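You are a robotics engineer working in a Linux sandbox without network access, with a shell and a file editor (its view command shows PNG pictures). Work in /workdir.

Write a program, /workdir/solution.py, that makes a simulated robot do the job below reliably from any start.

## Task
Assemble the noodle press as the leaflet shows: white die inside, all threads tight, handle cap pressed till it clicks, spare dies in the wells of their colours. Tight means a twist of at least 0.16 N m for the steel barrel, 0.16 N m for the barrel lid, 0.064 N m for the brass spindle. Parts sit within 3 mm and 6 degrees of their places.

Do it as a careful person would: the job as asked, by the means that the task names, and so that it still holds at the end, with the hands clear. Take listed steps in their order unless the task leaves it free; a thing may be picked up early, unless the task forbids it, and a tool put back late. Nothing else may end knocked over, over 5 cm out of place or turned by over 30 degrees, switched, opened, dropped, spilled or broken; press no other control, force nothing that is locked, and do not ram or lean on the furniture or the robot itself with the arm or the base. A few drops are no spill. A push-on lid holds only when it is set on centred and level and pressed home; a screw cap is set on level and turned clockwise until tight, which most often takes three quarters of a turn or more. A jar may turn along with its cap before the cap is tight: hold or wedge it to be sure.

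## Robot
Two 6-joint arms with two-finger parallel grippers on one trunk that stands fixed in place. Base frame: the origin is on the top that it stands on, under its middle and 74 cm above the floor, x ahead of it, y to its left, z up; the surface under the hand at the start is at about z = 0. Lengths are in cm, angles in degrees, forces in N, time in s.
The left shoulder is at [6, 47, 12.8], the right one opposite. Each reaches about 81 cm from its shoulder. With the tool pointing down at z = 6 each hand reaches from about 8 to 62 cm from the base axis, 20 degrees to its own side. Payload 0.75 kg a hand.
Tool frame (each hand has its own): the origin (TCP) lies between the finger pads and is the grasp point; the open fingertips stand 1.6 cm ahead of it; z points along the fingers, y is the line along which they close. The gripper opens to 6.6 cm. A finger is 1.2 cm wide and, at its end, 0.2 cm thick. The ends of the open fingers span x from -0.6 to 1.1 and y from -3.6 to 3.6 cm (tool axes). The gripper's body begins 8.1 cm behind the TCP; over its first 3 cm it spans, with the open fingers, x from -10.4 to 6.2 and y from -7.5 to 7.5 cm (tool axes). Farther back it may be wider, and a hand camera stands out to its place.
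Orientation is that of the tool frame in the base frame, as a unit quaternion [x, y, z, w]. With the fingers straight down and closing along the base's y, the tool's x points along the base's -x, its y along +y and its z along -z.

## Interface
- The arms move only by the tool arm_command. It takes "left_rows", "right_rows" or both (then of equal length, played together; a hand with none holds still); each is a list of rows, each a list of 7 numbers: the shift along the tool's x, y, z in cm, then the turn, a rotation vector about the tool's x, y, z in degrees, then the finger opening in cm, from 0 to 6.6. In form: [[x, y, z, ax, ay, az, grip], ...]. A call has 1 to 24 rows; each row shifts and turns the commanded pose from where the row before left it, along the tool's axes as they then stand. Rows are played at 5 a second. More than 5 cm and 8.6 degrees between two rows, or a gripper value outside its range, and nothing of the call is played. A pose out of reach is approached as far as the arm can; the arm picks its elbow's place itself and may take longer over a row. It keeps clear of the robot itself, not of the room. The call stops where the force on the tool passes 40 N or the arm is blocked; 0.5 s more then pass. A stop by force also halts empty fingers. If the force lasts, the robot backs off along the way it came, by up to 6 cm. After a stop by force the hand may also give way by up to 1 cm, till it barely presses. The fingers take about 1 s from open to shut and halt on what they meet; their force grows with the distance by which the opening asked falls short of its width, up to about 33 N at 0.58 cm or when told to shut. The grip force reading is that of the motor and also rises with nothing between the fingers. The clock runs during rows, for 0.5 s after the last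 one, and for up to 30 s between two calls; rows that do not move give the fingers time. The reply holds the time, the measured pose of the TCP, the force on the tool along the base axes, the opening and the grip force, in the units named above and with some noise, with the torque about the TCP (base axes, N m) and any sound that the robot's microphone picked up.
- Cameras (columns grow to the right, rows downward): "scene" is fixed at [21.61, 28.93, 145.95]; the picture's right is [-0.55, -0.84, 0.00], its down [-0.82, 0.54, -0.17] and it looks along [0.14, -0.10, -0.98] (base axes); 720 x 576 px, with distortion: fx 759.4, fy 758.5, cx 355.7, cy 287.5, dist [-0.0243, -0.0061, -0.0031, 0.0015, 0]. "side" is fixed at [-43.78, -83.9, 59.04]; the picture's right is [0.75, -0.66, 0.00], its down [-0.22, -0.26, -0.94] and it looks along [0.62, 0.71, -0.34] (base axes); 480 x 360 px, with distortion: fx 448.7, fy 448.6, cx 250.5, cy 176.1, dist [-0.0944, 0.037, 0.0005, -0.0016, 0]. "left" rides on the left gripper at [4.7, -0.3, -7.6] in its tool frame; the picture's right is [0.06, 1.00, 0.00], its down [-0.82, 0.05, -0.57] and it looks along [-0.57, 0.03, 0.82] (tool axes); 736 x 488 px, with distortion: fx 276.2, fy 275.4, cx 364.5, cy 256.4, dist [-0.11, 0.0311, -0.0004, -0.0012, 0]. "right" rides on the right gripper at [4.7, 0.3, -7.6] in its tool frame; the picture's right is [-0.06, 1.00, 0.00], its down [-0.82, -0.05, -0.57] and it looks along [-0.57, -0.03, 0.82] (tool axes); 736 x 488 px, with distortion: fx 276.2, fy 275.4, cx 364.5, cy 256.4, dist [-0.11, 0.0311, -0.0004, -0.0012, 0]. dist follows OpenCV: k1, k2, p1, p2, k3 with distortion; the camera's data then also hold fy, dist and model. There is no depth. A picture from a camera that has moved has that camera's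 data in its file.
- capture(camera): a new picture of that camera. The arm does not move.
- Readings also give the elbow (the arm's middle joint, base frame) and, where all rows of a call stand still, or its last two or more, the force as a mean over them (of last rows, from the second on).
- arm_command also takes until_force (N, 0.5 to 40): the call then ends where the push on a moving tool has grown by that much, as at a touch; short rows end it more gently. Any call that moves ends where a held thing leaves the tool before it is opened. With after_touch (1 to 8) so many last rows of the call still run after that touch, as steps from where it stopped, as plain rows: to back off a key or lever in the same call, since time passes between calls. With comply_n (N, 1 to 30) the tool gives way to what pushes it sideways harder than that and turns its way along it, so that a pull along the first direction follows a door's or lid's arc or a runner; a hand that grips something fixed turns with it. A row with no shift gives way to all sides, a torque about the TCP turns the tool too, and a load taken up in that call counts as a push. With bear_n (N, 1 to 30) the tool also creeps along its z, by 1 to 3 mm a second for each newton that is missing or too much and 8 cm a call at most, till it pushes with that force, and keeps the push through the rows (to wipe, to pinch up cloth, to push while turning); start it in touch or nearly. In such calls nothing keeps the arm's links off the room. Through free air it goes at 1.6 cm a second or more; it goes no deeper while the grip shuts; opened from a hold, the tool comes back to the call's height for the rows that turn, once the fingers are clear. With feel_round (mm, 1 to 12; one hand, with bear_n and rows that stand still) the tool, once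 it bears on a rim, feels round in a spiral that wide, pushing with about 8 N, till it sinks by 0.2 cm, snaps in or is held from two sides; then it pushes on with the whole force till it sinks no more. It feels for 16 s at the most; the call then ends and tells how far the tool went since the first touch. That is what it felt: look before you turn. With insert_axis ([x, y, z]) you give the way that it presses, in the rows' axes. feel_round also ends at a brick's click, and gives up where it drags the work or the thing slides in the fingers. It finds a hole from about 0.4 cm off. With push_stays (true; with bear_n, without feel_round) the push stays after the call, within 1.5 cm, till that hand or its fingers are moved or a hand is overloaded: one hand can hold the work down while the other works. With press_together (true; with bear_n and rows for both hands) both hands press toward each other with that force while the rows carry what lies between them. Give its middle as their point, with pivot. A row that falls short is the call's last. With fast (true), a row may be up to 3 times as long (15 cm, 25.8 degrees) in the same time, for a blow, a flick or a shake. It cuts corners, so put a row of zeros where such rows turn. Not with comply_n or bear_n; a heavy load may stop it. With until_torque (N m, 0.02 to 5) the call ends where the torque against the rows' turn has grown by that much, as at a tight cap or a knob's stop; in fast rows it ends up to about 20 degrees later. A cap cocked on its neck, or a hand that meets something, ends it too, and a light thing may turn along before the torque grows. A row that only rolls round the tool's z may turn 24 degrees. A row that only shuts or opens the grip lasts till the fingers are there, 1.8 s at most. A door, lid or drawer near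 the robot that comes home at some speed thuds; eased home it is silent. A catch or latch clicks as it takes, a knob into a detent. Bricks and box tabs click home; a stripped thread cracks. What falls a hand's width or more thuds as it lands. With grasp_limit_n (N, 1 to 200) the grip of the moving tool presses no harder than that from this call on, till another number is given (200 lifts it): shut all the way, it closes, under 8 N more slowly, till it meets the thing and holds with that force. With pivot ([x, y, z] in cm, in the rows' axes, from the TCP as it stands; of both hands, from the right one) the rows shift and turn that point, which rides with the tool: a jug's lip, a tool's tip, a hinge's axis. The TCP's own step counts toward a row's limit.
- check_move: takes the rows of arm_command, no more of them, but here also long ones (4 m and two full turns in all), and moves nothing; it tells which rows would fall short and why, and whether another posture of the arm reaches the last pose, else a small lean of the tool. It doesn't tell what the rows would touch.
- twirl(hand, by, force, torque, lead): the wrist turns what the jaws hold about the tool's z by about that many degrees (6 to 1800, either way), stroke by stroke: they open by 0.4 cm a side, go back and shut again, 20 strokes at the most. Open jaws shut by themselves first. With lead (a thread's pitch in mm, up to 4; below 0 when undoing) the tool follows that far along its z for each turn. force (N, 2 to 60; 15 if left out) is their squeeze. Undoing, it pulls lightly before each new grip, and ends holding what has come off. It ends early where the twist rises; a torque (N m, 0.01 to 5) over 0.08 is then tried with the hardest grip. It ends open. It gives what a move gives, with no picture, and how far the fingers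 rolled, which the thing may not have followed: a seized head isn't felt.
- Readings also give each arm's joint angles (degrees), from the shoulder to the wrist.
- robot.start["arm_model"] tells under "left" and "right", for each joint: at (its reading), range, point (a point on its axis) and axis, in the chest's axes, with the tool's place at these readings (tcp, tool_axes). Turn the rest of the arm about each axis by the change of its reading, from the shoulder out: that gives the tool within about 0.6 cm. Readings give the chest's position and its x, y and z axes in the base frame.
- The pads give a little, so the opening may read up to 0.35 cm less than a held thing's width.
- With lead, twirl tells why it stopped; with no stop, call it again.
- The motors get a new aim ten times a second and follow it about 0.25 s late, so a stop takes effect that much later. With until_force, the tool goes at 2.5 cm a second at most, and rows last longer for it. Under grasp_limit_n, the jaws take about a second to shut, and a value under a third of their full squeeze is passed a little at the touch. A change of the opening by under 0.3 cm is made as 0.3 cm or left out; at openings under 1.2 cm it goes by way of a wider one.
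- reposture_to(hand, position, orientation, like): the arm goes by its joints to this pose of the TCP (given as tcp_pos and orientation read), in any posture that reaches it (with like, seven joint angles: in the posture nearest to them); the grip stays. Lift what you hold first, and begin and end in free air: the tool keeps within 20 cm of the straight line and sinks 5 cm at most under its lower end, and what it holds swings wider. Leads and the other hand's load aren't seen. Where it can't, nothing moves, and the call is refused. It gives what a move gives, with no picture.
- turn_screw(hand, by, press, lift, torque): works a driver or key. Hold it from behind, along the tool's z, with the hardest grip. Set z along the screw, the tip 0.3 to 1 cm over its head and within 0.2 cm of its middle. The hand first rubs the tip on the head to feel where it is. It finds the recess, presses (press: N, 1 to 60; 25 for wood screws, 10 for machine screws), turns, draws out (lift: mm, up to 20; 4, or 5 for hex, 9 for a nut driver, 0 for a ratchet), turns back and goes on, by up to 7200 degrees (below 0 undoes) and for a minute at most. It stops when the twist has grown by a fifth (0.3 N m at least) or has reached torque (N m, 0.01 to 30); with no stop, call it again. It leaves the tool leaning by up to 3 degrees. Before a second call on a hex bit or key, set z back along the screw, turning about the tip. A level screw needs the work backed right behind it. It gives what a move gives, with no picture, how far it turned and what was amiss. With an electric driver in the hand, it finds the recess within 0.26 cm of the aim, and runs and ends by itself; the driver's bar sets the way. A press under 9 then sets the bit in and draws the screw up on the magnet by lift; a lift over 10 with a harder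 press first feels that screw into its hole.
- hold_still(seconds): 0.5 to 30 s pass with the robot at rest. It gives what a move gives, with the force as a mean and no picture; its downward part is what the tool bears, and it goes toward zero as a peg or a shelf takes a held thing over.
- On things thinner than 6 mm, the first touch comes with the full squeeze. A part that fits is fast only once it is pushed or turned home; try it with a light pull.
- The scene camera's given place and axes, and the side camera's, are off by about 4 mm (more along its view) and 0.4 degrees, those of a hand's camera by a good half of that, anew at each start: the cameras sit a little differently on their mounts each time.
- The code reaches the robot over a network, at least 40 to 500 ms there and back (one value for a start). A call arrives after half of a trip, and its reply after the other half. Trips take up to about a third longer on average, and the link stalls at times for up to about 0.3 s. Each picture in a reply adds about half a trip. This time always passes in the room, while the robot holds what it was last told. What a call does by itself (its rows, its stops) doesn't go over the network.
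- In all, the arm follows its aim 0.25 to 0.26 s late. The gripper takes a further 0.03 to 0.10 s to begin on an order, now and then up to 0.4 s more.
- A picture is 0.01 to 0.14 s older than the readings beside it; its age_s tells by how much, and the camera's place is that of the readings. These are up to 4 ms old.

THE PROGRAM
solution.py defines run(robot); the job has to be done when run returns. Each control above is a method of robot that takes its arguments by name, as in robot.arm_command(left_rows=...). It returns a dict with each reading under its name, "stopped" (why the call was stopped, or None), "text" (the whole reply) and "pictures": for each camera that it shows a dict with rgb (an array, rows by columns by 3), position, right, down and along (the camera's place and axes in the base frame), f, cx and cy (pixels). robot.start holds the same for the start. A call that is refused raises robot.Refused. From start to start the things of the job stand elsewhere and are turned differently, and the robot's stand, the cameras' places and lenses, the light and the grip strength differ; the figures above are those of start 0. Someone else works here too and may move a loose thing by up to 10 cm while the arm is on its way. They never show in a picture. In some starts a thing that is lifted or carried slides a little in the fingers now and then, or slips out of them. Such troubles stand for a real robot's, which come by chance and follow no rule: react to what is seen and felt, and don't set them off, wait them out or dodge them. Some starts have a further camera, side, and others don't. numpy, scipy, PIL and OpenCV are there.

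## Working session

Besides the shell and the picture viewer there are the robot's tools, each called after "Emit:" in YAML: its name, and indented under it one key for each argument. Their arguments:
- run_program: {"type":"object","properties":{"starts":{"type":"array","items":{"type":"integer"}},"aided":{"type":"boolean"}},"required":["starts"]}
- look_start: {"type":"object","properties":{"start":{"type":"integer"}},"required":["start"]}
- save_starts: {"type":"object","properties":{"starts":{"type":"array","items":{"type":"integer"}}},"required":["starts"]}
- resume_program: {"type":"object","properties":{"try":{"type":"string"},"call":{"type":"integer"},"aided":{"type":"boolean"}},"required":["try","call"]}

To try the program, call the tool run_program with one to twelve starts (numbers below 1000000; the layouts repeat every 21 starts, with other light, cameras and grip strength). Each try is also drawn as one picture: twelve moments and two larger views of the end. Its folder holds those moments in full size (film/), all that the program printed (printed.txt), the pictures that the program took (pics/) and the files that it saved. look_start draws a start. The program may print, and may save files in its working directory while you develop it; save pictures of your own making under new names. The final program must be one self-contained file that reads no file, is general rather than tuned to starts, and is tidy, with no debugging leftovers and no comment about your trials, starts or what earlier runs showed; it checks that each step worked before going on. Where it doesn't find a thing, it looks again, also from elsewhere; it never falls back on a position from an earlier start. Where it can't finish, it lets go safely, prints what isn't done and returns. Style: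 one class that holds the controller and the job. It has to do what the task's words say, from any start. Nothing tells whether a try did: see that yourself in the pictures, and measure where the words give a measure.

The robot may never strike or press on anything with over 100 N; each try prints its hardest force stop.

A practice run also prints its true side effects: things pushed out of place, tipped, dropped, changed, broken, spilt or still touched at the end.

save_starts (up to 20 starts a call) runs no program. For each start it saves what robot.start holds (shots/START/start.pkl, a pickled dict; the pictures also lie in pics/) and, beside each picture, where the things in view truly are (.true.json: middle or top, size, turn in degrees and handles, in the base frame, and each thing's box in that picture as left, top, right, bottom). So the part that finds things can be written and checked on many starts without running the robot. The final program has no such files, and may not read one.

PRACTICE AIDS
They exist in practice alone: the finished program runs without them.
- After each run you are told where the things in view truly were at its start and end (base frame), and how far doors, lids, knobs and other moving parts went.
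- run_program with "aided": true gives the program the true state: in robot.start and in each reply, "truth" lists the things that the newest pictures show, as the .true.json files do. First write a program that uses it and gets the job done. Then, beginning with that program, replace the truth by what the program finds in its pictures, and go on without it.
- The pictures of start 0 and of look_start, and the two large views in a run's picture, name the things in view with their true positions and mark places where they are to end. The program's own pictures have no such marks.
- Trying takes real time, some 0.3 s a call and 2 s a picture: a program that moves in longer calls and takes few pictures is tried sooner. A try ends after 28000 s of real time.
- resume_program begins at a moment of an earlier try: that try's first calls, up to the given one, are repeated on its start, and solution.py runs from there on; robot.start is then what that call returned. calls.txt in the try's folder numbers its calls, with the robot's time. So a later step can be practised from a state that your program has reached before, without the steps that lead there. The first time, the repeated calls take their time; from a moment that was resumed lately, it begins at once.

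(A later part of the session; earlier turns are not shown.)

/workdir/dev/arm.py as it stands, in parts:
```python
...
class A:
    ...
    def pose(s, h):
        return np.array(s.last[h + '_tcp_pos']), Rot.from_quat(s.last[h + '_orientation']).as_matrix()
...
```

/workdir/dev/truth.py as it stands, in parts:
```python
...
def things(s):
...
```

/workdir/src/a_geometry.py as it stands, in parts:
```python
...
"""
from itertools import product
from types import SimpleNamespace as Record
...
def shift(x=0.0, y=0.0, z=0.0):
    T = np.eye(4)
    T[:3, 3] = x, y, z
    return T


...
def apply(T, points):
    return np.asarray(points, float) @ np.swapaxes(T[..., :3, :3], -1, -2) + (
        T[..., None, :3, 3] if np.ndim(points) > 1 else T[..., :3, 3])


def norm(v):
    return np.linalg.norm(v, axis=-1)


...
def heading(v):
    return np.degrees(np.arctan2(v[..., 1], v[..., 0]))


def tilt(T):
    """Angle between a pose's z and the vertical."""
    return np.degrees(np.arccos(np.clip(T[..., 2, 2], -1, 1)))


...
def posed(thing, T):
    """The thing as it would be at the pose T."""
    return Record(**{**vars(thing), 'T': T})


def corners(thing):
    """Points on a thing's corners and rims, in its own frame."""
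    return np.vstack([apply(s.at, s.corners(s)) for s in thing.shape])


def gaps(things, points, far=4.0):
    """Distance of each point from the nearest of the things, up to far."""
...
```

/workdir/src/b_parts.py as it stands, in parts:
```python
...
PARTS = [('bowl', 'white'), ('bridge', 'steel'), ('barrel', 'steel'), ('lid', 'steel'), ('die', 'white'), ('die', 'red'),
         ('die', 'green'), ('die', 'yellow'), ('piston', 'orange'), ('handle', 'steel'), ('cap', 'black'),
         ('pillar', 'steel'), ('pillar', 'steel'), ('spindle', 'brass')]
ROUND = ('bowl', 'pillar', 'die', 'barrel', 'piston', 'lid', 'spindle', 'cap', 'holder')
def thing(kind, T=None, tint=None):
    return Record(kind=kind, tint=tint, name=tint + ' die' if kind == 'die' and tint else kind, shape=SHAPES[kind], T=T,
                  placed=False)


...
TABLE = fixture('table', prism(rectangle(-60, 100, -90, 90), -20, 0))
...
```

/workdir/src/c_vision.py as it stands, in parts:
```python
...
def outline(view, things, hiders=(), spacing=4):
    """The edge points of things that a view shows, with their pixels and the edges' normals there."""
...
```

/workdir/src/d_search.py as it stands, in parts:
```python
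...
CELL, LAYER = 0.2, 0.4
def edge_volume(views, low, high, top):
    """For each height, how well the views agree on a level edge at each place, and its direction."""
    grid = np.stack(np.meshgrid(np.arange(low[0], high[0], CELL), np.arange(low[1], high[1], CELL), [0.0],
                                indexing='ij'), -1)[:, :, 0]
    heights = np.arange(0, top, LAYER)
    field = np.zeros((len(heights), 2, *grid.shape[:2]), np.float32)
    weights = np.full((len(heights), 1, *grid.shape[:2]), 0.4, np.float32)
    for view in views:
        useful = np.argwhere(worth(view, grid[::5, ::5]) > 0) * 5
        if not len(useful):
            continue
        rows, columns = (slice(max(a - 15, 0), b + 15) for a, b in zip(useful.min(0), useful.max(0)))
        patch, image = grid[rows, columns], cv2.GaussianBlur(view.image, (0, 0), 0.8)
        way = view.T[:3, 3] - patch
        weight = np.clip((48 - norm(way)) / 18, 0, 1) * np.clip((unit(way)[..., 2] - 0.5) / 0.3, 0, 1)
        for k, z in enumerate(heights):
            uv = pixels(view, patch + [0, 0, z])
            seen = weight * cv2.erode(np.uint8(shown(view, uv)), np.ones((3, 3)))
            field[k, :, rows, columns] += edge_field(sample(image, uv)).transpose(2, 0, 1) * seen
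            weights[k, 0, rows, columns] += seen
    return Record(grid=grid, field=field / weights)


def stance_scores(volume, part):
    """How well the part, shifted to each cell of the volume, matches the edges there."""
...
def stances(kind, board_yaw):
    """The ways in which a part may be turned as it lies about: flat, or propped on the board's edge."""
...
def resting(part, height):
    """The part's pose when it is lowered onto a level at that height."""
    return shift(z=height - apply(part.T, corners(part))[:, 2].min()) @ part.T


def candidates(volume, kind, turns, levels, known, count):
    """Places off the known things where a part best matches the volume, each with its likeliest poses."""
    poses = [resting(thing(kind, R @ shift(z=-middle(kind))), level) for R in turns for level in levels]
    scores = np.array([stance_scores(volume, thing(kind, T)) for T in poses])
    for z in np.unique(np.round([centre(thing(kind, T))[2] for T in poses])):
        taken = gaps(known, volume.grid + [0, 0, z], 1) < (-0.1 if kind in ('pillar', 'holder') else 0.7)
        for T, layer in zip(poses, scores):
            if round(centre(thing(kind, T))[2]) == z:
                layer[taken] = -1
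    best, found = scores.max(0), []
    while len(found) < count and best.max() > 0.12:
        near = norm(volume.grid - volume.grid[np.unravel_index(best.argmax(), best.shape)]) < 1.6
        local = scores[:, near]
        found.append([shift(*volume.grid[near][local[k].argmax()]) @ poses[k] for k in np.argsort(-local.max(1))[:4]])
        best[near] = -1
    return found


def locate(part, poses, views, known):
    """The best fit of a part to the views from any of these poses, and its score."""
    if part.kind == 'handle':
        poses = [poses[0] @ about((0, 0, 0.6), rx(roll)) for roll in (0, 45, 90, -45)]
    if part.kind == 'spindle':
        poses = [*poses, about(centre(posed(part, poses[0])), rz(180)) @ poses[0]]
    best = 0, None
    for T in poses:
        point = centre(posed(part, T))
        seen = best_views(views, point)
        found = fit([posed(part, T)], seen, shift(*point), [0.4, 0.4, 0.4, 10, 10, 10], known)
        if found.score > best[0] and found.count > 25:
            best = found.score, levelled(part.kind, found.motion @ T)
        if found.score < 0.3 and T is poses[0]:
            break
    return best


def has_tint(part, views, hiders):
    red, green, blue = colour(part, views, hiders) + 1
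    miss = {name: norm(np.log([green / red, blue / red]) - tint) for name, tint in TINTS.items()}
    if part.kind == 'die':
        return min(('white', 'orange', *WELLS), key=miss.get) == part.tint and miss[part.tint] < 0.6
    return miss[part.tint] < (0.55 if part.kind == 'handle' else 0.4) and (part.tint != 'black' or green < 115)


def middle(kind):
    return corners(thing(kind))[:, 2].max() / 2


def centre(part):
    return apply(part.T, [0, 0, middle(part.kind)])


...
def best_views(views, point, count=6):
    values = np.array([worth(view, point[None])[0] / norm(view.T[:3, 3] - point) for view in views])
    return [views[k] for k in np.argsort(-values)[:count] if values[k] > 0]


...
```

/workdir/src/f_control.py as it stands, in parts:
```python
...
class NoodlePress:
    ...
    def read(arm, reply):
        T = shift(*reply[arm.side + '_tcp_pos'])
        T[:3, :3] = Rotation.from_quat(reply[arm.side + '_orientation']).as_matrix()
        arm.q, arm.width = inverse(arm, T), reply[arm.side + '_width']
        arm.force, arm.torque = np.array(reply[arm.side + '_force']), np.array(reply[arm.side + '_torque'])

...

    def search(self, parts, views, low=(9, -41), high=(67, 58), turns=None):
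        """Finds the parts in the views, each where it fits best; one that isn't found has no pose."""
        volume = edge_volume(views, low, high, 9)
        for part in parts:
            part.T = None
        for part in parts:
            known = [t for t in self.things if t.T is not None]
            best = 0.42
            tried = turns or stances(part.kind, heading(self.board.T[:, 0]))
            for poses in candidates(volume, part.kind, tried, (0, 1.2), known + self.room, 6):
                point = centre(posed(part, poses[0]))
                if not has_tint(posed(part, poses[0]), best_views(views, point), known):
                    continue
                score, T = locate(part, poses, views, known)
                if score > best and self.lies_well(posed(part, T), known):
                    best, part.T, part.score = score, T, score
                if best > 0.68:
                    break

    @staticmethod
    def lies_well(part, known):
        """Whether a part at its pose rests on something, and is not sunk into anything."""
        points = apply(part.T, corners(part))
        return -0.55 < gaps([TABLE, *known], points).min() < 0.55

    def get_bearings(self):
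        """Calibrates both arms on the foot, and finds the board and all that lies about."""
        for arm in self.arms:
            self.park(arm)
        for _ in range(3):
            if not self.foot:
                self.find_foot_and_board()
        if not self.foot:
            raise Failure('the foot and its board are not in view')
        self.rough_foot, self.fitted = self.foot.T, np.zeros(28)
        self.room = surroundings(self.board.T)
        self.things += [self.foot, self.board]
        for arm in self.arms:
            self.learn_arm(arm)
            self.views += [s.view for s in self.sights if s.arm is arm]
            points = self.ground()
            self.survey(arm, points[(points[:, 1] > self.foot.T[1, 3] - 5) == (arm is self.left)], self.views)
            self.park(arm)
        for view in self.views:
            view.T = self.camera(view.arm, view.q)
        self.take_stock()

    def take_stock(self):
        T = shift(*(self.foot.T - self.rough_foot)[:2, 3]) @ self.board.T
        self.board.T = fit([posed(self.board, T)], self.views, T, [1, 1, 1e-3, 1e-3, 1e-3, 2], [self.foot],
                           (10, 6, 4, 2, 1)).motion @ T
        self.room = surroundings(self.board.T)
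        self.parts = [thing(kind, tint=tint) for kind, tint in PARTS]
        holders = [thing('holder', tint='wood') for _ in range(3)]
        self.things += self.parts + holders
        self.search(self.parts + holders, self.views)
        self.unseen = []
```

```bash
cd /workdir/src && python3 - <<'E'
s=open('d_search.py').read()
old=s[s.index("def candidates("):s.index("def locate(")]
s=s.replace(old,'''def explain(volume, known):
    """Takes the edges of a known thing out of the volume."""
    near = norm(volume.grid[..., :2] - centre(known)[:2]) < norm(corners(known)).max() + 1
    for k, layer in enumerate(volume.field):
        layer[:, near] *= np.min([gaps([known], volume.grid[near] + [0, 0, k * LAYER + dz], 1) for dz in (-0.6, 0, 0.6)], 0) > 0.3


def without(view, known):
    """A copy of the view that is blind along the edges of known things."""
    view = Record(**{**vars(view), 'free': view.free.copy()})
    for u, v in outline(view, known, spacing=2.5)[1].round().astype(int).tolist():
        cv2.circle(view.free, (u, v), 2, 0, -1)
    return view


def candidates(volume, kind, turns, levels, count):
    """Places where a part best matches the volume, each with its likeliest poses.

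    levels are pairs of a height on which the part may rest and the cells where it may do so.
    """
    poses, scores = [], []
    for R, (level, cells) in product(turns, levels):
        if cells.any():
            poses.append(resting(thing(kind, R @ shift(z=-middle(kind))), level))
            scores.append(stance_scores(volume, thing(kind, poses[-1])) * cells)
    scores, found = np.array(scores), []
    best = scores.max(0)
    while len(found) < count and best.max() > 0.12:
        near = norm(volume.grid - volume.grid[np.unravel_index(best.argmax(), best.shape)]) < 1.6
        local = scores[:, near]
        found.append([shift(*volume.grid[near][local[k].argmax()]) @ poses[k] for k in np.argsort(-local.max(1))[:4]])
        best[near] = -1
    return found


''')
s=s.replace("    return Record(grid=grid, field=field / weights)","    return Record(grid=grid, field=field / weights)")
s=s.replace('''def middle(kind):
    return corners(thing(kind))[:, 2].max() / 2
''','''@cache
def middle(kind):
    return corners(thing(kind))[:, 2].max() / 2
''')
open('d_search.py','w').write(s)
s=open('a_geometry.py').read()
s=s.replace("from itertools","from functools import cache\nfrom itertools")
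open('a_geometry.py','w').write(s)
s=open('b_parts.py').read()
s=s.replace("""('cap', 'black'),
         ('pillar', 'steel'), ('pillar', 'steel'), ('spindle', 'brass')]""","""('cap', 'black'),
         ('spindle', 'brass'), *3 * [('holder', 'wood')], *2 * [('pillar', 'steel')]]""")
open('b_parts.py','w').write(s)
s=open('f_control.py').read()
old=s[s.index("    def search("):s.index("    def get_bearings(")]
s=s.replace(old,'''    def search(self, parts, views, low=(9, -41), high=(67, 58), turns=None):
        """Finds the parts in the views, each where it fits best; one that isn't found has no pose."""
        for part in parts:
            part.T = None
        views = [without(view, [self.foot, self.board]) for view in views]
        volume = edge_volume(views, low, high, 9)
        free = gaps(self.room, volume.grid + [0, 0, 0.3], 1) > 0
        off_board = gaps([posed(self.board, shift(z=-30) @ self.board.T @ np.diag([1, 1, 50, 1]))], volume.grid)
        levels = [(0, free & (off_board > -2)), (1.2, off_board < 2)]
        explained = [self.foot, self.board]
        for part in parts:
            known = [t for t in self.things if t.T is not None]
            for t in known:
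                if not any(t is e for e in explained):
                    explain(volume, t)
                    explained.append(t)
            part.score = 0.42
            tried = turns or stances(part.kind, heading(self.board.T[:, 0]))
            for poses in candidates(volume, part.kind, tried, levels[:1 + (part.kind != 'holder')] if part.kind != 'holder' else [(z, off_board < 0) for z in (0.2, 1.2)], 7):
                if has_tint(posed(part, poses[0]), best_views(views, centre(posed(part, poses[0]))), known):
                    score, T = locate(part, poses, views, known)
                    if score > part.score and self.lies_well(posed(part, T), known):
                        part.score, part.T = score, T
                if part.score > 0.68:
                    break

    def lies_well(self, part, known):
        """Whether a part at its pose rests on something, and is not sunk into anything."""
        if part.kind == 'holder':
            return tilt(part.T) < 8 and gaps([t for t in known if t is not self.board], centre(part) + [[0, 0, 0.9]]) > 0.8
        return -0.55 < gaps([TABLE, *known], apply(part.T, corners(part))).min() < 0.55

''')
s=s.replace('''        self.parts = [thing(kind, tint=tint) for kind, tint in PARTS]
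        holders = [thing('holder', tint='wood') for _ in range(3)]
        self.things += self.parts + holders
        self.search(self.parts + holders, self.views)
''','''        self.parts = [thing(kind, tint=tint) for kind, tint in PARTS]
        self.things += self.parts
        self.search(self.parts, self.views)
''')
s=s.replace('''            for poses in candidates(volume, part.kind, tried, levels[:1 + (part.kind != 'holder')] if part.kind != 'holder' else [(z, off_board < 0) for z in (0.2, 1.2)], 7):
''','''            sunk = [(0.2, off_board < 0), (1.2, off_board < 0)]
            for poses in candidates(volume, part.kind, tried, sunk if part.kind == 'holder' else levels, 7):
''')
open('f_control.py','w').write(s)
E
cd ../dev && (python3 t_det.py 9 0 7 > ../out/a.txt & python3 t_det.py 9 1 12 > ../out/b.txt; wait; cat ../out/a.txt ../out/b.txt)
```

```text
0 27s [34.22  8.83 -0.   -0.    0.    0.08] bowl 0.75; bridge 0.79; barrel 0.77; lid 0.75; white die 0.82; red die 0.78; green die 0.79; yellow die 0.81; piston 0.78; handle 0.70; cap 0.73; spindle 0.61; holder [ 45.4 -16.1   2.4]; holder [31.2 31.4  1.3]; holder [31.1 24.8  1.3]; pillar 0.69; pillar 0.58
7 31s [34.33  3.59 -0.    0.    0.   -0.41] bowl 0.70; bridge 0.78; barrel 0.78; lid 0.74; white die 0.81; red die 0.79; green die 0.74; yellow die 0.82; piston 0.74; handle 0.72; cap 0.69; spindle 0.51; holder [31.6 26.2  1.2]; holder [31.6 19.6  1.2]; holder [ 45.3 -21.5   2.3]; pillar 0.65; pillar 0.58
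1 30s [34.5   8.99  0.   -0.   -0.    0.34] bowl 0.66; bridge 0.76; barrel 0.67; lid 0.75; white die 0.86; red die 0.78; green die 0.74; yellow die 0.80; piston 0.66; handle 0.69; cap 0.79; spindle 0.49; holder [31.4 24.8  1.4]; holder [ 45.5 -16.1   2.4]; holder MISSING; pillar 0.50; pillar 0.50
12 27s [34.55  8.87 -0.   -0.    0.   -0.4 ] bowl 0.71; bridge 0.79; barrel 0.78; lid 0.74; white die 0.80; red die 0.71; green die 0.81; yellow die 0.83; piston 0.72; handle 0.72; cap 0.79; spindle 0.52; holder [ 45.4 -16.2   2.3]; holder MISSING; holder MISSING; pillar 0.61; pillar 0.55
```

```bash
cd /workdir && wc -l src/*.py dev/*.py && cat src/a_geometry.py src/b_parts.py
```

```text
   281 src/a_geometry.py
    70 src/b_parts.py
   150 src/c_vision.py
   164 src/d_search.py
    94 src/e_arm.py
   371 src/f_control.py
    18 dev/an1.py
    14 dev/an2.py
    74 dev/arm.py
     7 dev/build.py
    80 dev/bundle.py
    22 dev/cal1.py
    29 dev/cal2.py
    23 dev/fing1.py
    48 dev/fing2.py
    34 dev/fit_foot.py
    10 dev/fit_foot2.py
    15 dev/fit_foot3.py
    22 dev/fit_parts.py
    37 dev/hooks.py
    39 dev/kin.py
     5 dev/ld.py
    12 dev/montage.py
    29 dev/off.py
    40 dev/parts0.py
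     9 dev/rect.py
    23 dev/t_det.py
     9 dev/truth.py
   228 dev/vis.py
    24 dev/x1.py
  1981 total
"""Assembles the noodle press with two soft arms, guided by their hand cameras.

Lengths are in cm and angles in degrees.  A pose is a 4 x 4 matrix in the base frame.
"""
from functools import cache
from itertools import product
from types import SimpleNamespace as Record

import cv2
import numpy as np
from scipy.optimize import least_squares
from scipy.spatial.transform import Rotation


# ---------------------------------------------------------------- poses

def turn(axis, angle):
    """Pose, or stack of poses, turned about the x (0), y (1) or z (2) axis."""
    a = np.radians(angle)
    i, j = (axis + 1) % 3, (axis + 2) % 3
    T = np.tile(np.eye(4), np.shape(a) + (1, 1))
    T[..., i, i] = T[..., j, j] = np.cos(a)
    T[..., j, i], T[..., i, j] = np.sin(a), -np.sin(a)
    return T


def rx(angle):
    return turn(0, angle)


def ry(angle):
    return turn(1, angle)


def rz(angle):
    return turn(2, angle)


def shift(x=0.0, y=0.0, z=0.0):
    T = np.eye(4)
    T[:3, 3] = x, y, z
    return T


def nudge(step):
    """Pose of a shift and a rotation vector."""
    T = shift(*step[:3])
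    T[:3, :3] = cv2.Rodrigues(np.radians(np.array(step[3:], float)))[0]
    return T


def step_of(T):
    """Shift and rotation vector of a pose."""
    return np.concatenate([T[..., :3, 3], Rotation.from_matrix(T[..., :3, :3]).as_rotvec(degrees=True)], -1)


def inv(T):
    return np.linalg.inv(T)


def apply(T, points):
    return np.asarray(points, float) @ np.swapaxes(T[..., :3, :3], -1, -2) + (
        T[..., None, :3, 3] if np.ndim(points) > 1 else T[..., :3, 3])


def norm(v):
    return np.linalg.norm(v, axis=-1)


def unit(v):
    return v / (norm(v)[..., None] + 1e-12)


def wrap(angle, period=360):
    return (angle + period / 2) % period - period / 2


def heading(v):
    return np.degrees(np.arctan2(v[..., 1], v[..., 0]))


def tilt(T):
    """Angle between a pose's z and the vertical."""
    return np.degrees(np.arccos(np.clip(T[..., 2, 2], -1, 1)))


def about(point, T):
    """The motion T, carried out about a point with the base's axes."""
    return shift(*point) @ T @ shift(*-np.asarray(point))


def between(A, B, share):
    """Pose that far along the straight way from A to B."""
    return A @ nudge(share * step_of(inv(A) @ B))


DOWN = ry(180)


# ---------------------------------------------------------------- solids

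def lathe(outline, at=np.eye(4), mute=()):
    """Solid of revolution; its (r, z) outline runs counter-clockwise.  Muted corners show no edge."""
    a = np.array(outline, float)
    b = np.roll(a, -1, 0)
    along = unit(b - a)
    normal = np.stack([along[:, 1], -along[:, 0]], 1)
    shown = a[:, 0] > 0
    shown[list(mute)] = False
    middle = (a[:, 1].min() + a[:, 1].max()) / 2
    return Record(at=at, back=inv(at), a=a, b=b, normal=normal, shown=shown, real=a[:, 0] + b[:, 0] > 0,
                  sharp=(normal * np.roll(normal, 1, 0)).sum(1) < 0.9, centre=np.array([0, 0, middle]),
                  radius=np.hypot(a[:, 0], a[:, 1] - middle).max(),
                  edges=lathe_edges, hides=lathe_hides, gap=lathe_gap, corners=lathe_corners)


def lathe_edges(s, eye, step):
    points, ways, outs = [np.zeros((0, 3))], [np.zeros((0, 3))], [np.zeros((0, 3))]
    for i in np.flatnonzero(s.shown):
        r, z = s.a[i]
        count = int(np.clip(2 * np.pi * r / step, 10, 120))
        angle = (np.arange(count) + 0.37 * i) * 2 * np.pi / count
        c, n, one = np.cos(angle), np.sin(angle), np.ones(count)
        to_eye = np.stack([eye[0] * c + eye[1] * n - r, (eye[2] - z) * one], 1)
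        before, after = to_eye @ s.normal[i - 1] > 0, to_eye @ s.normal[i] > 0
        keep = before | after if s.sharp[i] else before != after
        out = unit(s.normal[i - 1] + s.normal[i])
        points.append(np.stack([r * c, r * n, z * one], 1)[keep])
        ways.append(np.stack([-n, c, 0 * one], 1)[keep])
        outs.append(np.stack([out[0] * c, out[0] * n, out[1] * one], 1)[keep])
    for a, b, out in zip(s.a, s.b, s.normal):
        count = int(norm(b - a) / step + 0.7)
        if out[0] < 0.05 or not count:
            continue
        c = (a[0] - out[1] * (eye[2] - a[1]) / out[0]) / (norm(eye[:2]) + 1e-9)
        for side in (-1, 1) if abs(c) < 1 else ():
            angle = np.arctan2(eye[1], eye[0]) + side * np.arccos(c)
            plane = np.array([[np.cos(angle), np.sin(angle), 0], [0, 0, 1]])
            points.append((a + np.outer((np.arange(count) + 0.5) / count, b - a)) @ plane)
            ways.append(np.tile(unit(b - a) @ plane, (count, 1)))
            outs.append(np.tile(out @ plane, (count, 1)))
    return np.vstack(points), np.vstack(ways), np.vstack(outs)


def lathe_hides(s, points, eye):
    (x, y, z), (dx, dy, dz) = points.T[:, :, None], (eye - points).T[:, :, None]
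    a, b = s.a[s.real], s.b[s.real]
    flat = np.abs(a[:, 1] - b[:, 1]) < 1e-6
    with np.errstate(all='ignore'):
        t = (a[flat, 1] - z) / dz
        r = np.hypot(x + t * dx, y + t * dy)
        hit = ((t > 0) & (t < 1) & ((r - a[flat, 0]) * (r - b[flat, 0]) <= 0)).any(1)
        a, b = a[~flat], b[~flat]
        slope = (b[:, 0] - a[:, 0]) / (b[:, 1] - a[:, 1])
        r, dr = a[:, 0] + slope * (z - a[:, 1]), slope * dz
        square, linear = dx * dx + dy * dy - dr * dr, x * dx + y * dy - r * dr
        root = np.sqrt(linear ** 2 - square * (x * x + y * y - r * r))
        for t in ((-linear - root) / square, (-linear + root) / square):
            hit |= ((t > 0) & (t < 1) & ((z + t * dz - a[:, 1]) * (z + t * dz - b[:, 1]) <= 0)).any(1)
    return hit


def lathe_gap(s, points):
    a, way = s.a[s.real], (s.b - s.a)[s.real]
    d = np.stack([norm(points[:, :2]), points[:, 2]], 1)[:, None] - a
    gap = norm(d - np.clip((d * way).sum(2) / (way * way).sum(1), 0, 1)[..., None] * way).min(1)
    crossed = ((d[..., 1] < 0) != (d[..., 1] < way[:, 1])) & (
        (d[..., 0] * way[:, 1] - d[..., 1] * way[:, 0]) * way[:, 1] < 0)
    return np.where(crossed.sum(1) % 2, -gap, gap)


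def lathe_corners(s):
    rings = [apply(rz(np.arange(0, 360, 45 if r < 1.4 else 18)), [r, 0, z]) for r, z in s.a if r > 0]
    return np.vstack(rings)


def prism(polygon, low, high, at=np.eye(4), mute=(), floor=True):
    """Convex prism over a counter-clockwise polygon.  Muted sides show no edge."""
    a = np.array(polygon, float)
    b = np.roll(a, -1, 0)
    along = unit(b - a)
    normal = np.stack([along[:, 1], -along[:, 0], 0 * along[:, 0]], 1)
    shown = np.ones(len(a), bool)
    shown[list(mute)] = False
    return Record(at=at, back=inv(at), a=a, b=b, z=(low, high), shown=shown, floor=floor,
                  planes=np.vstack([normal, [[0, 0, -1], [0, 0, 1]]]),
                  offsets=np.r_[(normal[:, :2] * a).sum(1), -low, high],
                  centre=np.r_[a.mean(0), (low + high) / 2],
                  radius=np.hypot(norm(a - a.mean(0)).max(), (high - low) / 2),
                  edges=prism_edges, hides=prism_hides, gap=prism_gap, corners=prism_corners)


def prism_edges(s, eye, step):
    front = s.planes @ eye > s.offsets
    lines = []
    for i in np.flatnonzero(s.shown):
        for cap in (-2, -1) if s.floor else (-1,):
            if front[i] or front[cap]:
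                lines.append((np.r_[s.a[i], s.z[cap]], np.r_[s.b[i], s.z[cap]], s.planes[i] + s.planes[cap]))
        j = (i - 1) % len(s.a)
        if s.shown[j] and (front[i] != front[j] or front[i] and s.planes[i] @ s.planes[j] < 0.7):
            lines.append((np.r_[s.a[i], s.z[0]], np.r_[s.a[i], s.z[1]], s.planes[i] + s.planes[j]))
    a, b, out = np.reshape(lines, (-1, 3, 3)).transpose(1, 0, 2)
    counts = (norm(b - a) / step + 0.6).astype(int)
    line = np.repeat(np.arange(len(a)), counts)
    share = (np.arange(len(line)) - (np.cumsum(counts) - counts)[line] + 0.5) / counts[line]
    return a[line] + share[:, None] * (b - a)[line], unit(b - a)[line], unit(out)[line]


def prism_hides(s, points, eye):
    gap, rate = s.offsets - points @ s.planes.T, (eye - points) @ s.planes.T
    t = gap / np.where(np.abs(rate) < 1e-9, 1e-9, rate)
    return np.where(rate < -1e-9, t, 0).max(1, initial=0) < np.where(rate >= -1e-9, t, 1).min(1, initial=1)


def prism_gap(s, points):
    return (points @ s.planes.T - s.offsets).max(1)


def prism_corners(s):
    return np.array([np.r_[corner, z] for corner in s.a for z in s.z])


def rectangle(x0, x1, y0, y1, radius=0):
    corners = (x1 - radius, y1 - radius), (x0 + radius, y1 - radius), (x0 + radius, y0 + radius), (x1 - radius, y0 + radius)
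    return [(x + radius * np.cos(a), y + radius * np.sin(a)) for k, (x, y) in enumerate(corners)
            for a in np.radians(90 * k + np.linspace(0, 90, 5 if radius else 1))]


def hexagon(radius):
    return [(radius * np.cos(a), radius * np.sin(a)) for a in np.radians(np.arange(30, 390, 60))]


def posed(thing, T):
    """The thing as it would be at the pose T."""
    return Record(**{**vars(thing), 'T': T})


def corners(thing):
    """Points on a thing's corners and rims, in its own frame."""
    return np.vstack([apply(s.at, s.corners(s)) for s in thing.shape])


def gaps(things, points, far=4.0):
    """Distance of each point from the nearest of the things, up to far."""
    flat = points.reshape(-1, 3)
    gap = np.full(len(flat), far)
    for thing in things:
        for s in thing.shape:
            centre = apply(thing.T @ s.at, s.centre)
            near = np.flatnonzero(((flat - centre) ** 2).sum(1) < (s.radius + far) ** 2)
            if len(near):
                gap[near] = np.minimum(gap[near], s.gap(s, apply(s.back @ inv(thing.T), flat[near])))
    return gap.reshape(points.shape[:-1])


def hidden(things, points, eye):
    """Which points lie behind any of the things, as seen from eye."""
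    out = np.zeros(len(points), bool)
    way = eye - points
    length = (way * way).sum(1)
    for thing in things:
        for s in thing.shape:
            to_centre = apply(thing.T @ s.at, s.centre) - points
            share = np.clip((to_centre * way).sum(1) / length, 0, 1)
            near = np.flatnonzero((norm(share[:, None] * way - to_centre) < s.radius) & ~out)
            if len(near):
                back = s.back @ inv(thing.T)
                out[near] = s.hides(s, apply(back, points[near]), apply(back, eye))
    return out


def edges(thing, eye, step):
    """Points on the edges of a thing that face eye, their directions, and points just off the surface."""
    found = []
    for s in thing.shape:
        T = thing.T @ s.at
        points, ways, outs = s.edges(s, apply(inv(T), eye), step)
        points = apply(T, points)
        found.append((points, ways @ T[:3, :3].T, points + 0.02 * outs @ T[:3, :3].T + 0.05 * unit(eye - points)))
    return [np.vstack(column) for column in zip(*found)]


# ---------------------------------------------------------------- the press and its parts

PLATE = 1.3             # height of the foot's plate
SPAN = 7.6              # from the press's axis to each pillar
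WELLS = {'red': (-8.8, 6.6), 'green': (-8.8, 0), 'yellow': (-8.8, -6.6)}
ROD = [(0, 1.2), (0.44, 1.2), (0.44, 2.6), (0.56, 2.6), (0.56, 5.6), (0.36, 5.8), (0, 5.8)]

# Each shape stands on its origin, the way up that it has in the press; the foot's origin is on the press's axis.
SHAPES = {
    'board': [prism(rectangle(-17, 17, -37, 37), 0, 1.2, floor=False)],
    'foot': [prism(rectangle(-11.8, 6, -10, 10, 1.8), 0, PLATE - 0.07, floor=False),
             lathe([(3.03, 0), (3.24, 0), (3.24, 0.47), (3.03, 0.47)], shift(z=PLATE)),
             *[lathe([(0.63, 0), (1.25, 0), (1.25, 1.4), (0.63, 1.4)], shift(0, y, PLATE), mute=[0])
               for y in (-SPAN, SPAN)],
             *[lathe([(0, 0), (2.5, 0), (2.5, 0.54), (2.28, 0.54), (2.28, 0.08), (0, 0.08)], shift(*xy, PLATE))
               for xy in WELLS.values()]],
    'holder': [lathe([(0.6, 0), (1.25, 0), (1.25, 2.2), (0.6, 2.2)], mute=[0])],
    'bowl': [lathe([(0, 0), (2.8, 0), (2.85, 0.3), (4.0, 1.3), (4.97, 2.6), (5.38, 3.87), (5.25, 4.1),
                    (4.67, 2.7), (3.7, 1.5), (2.39, 0.65), (0, 0.65)])],
    'pillar': [lathe([(0, 0), (0.41, 0), (0.49, 0.15), (0.49, 1.13), (0.9, 1.13), (0.9, 5.77), (0.49, 5.77),
                      (0.49, 6.75), (0.41, 6.9), (0, 6.9)])],
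    'bridge': [lathe([(1.68, 0), (3.1, 0), (3.1, 1.03), (2.44, 1.03), (2.44, 1.75), (2.26, 1.75), (2.26, 1.01),
                      (1.68, 1.01)]),
               *[lathe([(0.56, 0), (1.5, 0), (1.5, 1.03), (0.56, 1.03)], shift(x)) for x in (-SPAN, SPAN)],
               *[prism(rectangle(x, x + 4, -1.185, 1.185), 0, 1.031, mute=[1, 3]) for x in (-6.7, 2.7)]],
    'die': [lathe([(0, 0), (2, 0), (2.1, 0.1), (2.1, 1.5), (2, 1.6), (0, 1.6)])],
    'barrel': [lathe([(2.55, 0), (2.83, 0), (2.83, 1.27), (2.41, 1.42), (2.41, 5.8), (2.26, 5.8), (2.26, 0.9),
                      (2.55, 0.9)])],
    'piston': [lathe([(0, 0), (1.98, 0), (2.1, 0.12), (2.1, 0.88), (1.98, 1), (0.7, 1), (0.7, 3.68), (0.58, 3.8),
                      (0, 3.8)])],
    'lid': [lathe([(2.5, 0), (2.89, 0), (2.89, 1.29), (2.69, 1.51), (1.2, 1.51), (1.2, 2.3), (0.76, 2.3), (0.76, 1),
                   (2.5, 1)])],
    'spindle': [lathe([(0, 0), (0.41, 0), (0.58, 0.25), (0.58, 2.65), (1.28, 2.65), (1.28, 3.84), (0.67, 3.84),
                       (0.67, 4.91), (0.41, 4.91), (0.41, 5.55), (0.27, 5.8), (0, 5.8)])],
    'handle': [lathe([(0.7, 0), (1.25, 0), (1.25, 1.2), (0.7, 1.2)], mute=[0, 3]),
               *[lathe(ROD, shift(z=0.6) @ ry(a), mute=[1]) for a in (-90, 90)]],
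    'cap': [lathe([(0, 0), (1, 0), (1, 1.2), (0.7, 1.5), (0, 1.5)])],
}



# Colours as the logarithms of green over red and blue over red.
TINTS = {'steel': (0.04, 0.04), 'white': (0.04, 0.04), 'black': (0, 0), 'wood': (-0.33, -0.87), 'brass': (-0.26, -1.13),
         'orange': (-0.54, -1.37), 'red': (-0.88, -0.97), 'green': (0.55, 0.14), 'yellow': (-0.07, -0.95)}
PARTS = [('bowl', 'white'), ('bridge', 'steel'), ('barrel', 'steel'), ('lid', 'steel'), ('die', 'white'), ('die', 'red'),
         ('die', 'green'), ('die', 'yellow'), ('piston', 'orange'), ('handle', 'steel'), ('cap', 'black'),
         ('spindle', 'brass'), *3 * [('holder', 'wood')], *2 * [('pillar', 'steel')]]
ROUND = ('bowl', 'pillar', 'die', 'barrel', 'piston', 'lid', 'spindle', 'cap', 'holder')


def thing(kind, T=None, tint=None):
    return Record(kind=kind, tint=tint, name=tint + ' die' if kind == 'die' and tint else kind, shape=SHAPES[kind], T=T,
                  placed=False)


def fixture(name, *solids, T=np.eye(4)):
    return Record(kind=name, name=name, shape=list(solids), T=T)


def surroundings(board):
    """What the arms keep out of, round a board at that pose."""
    return [fixture('walls', prism(rectangle(-80, 60, 52.5, 90), 0, 90), prism(rectangle(37, 60, -80, 80), 0, 90), T=board),
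            fixture('leaflet', prism([(17.4, 0), (37.4, 0), (37.4, 27.5)], -52, -8.5, rx(90)), T=board),
            fixture('cloth', prism(rectangle(-15.5, 8.5, -60, -43.5), 0, 2.5), T=board)]


TABLE = fixture('table', prism(rectangle(-60, 100, -90, 90), -20, 0))
POST = fixture('post', lathe([(0, 0), (6, 0), (6, 4), (3.5, 10), (3.5, 90), (0, 90)]))
```

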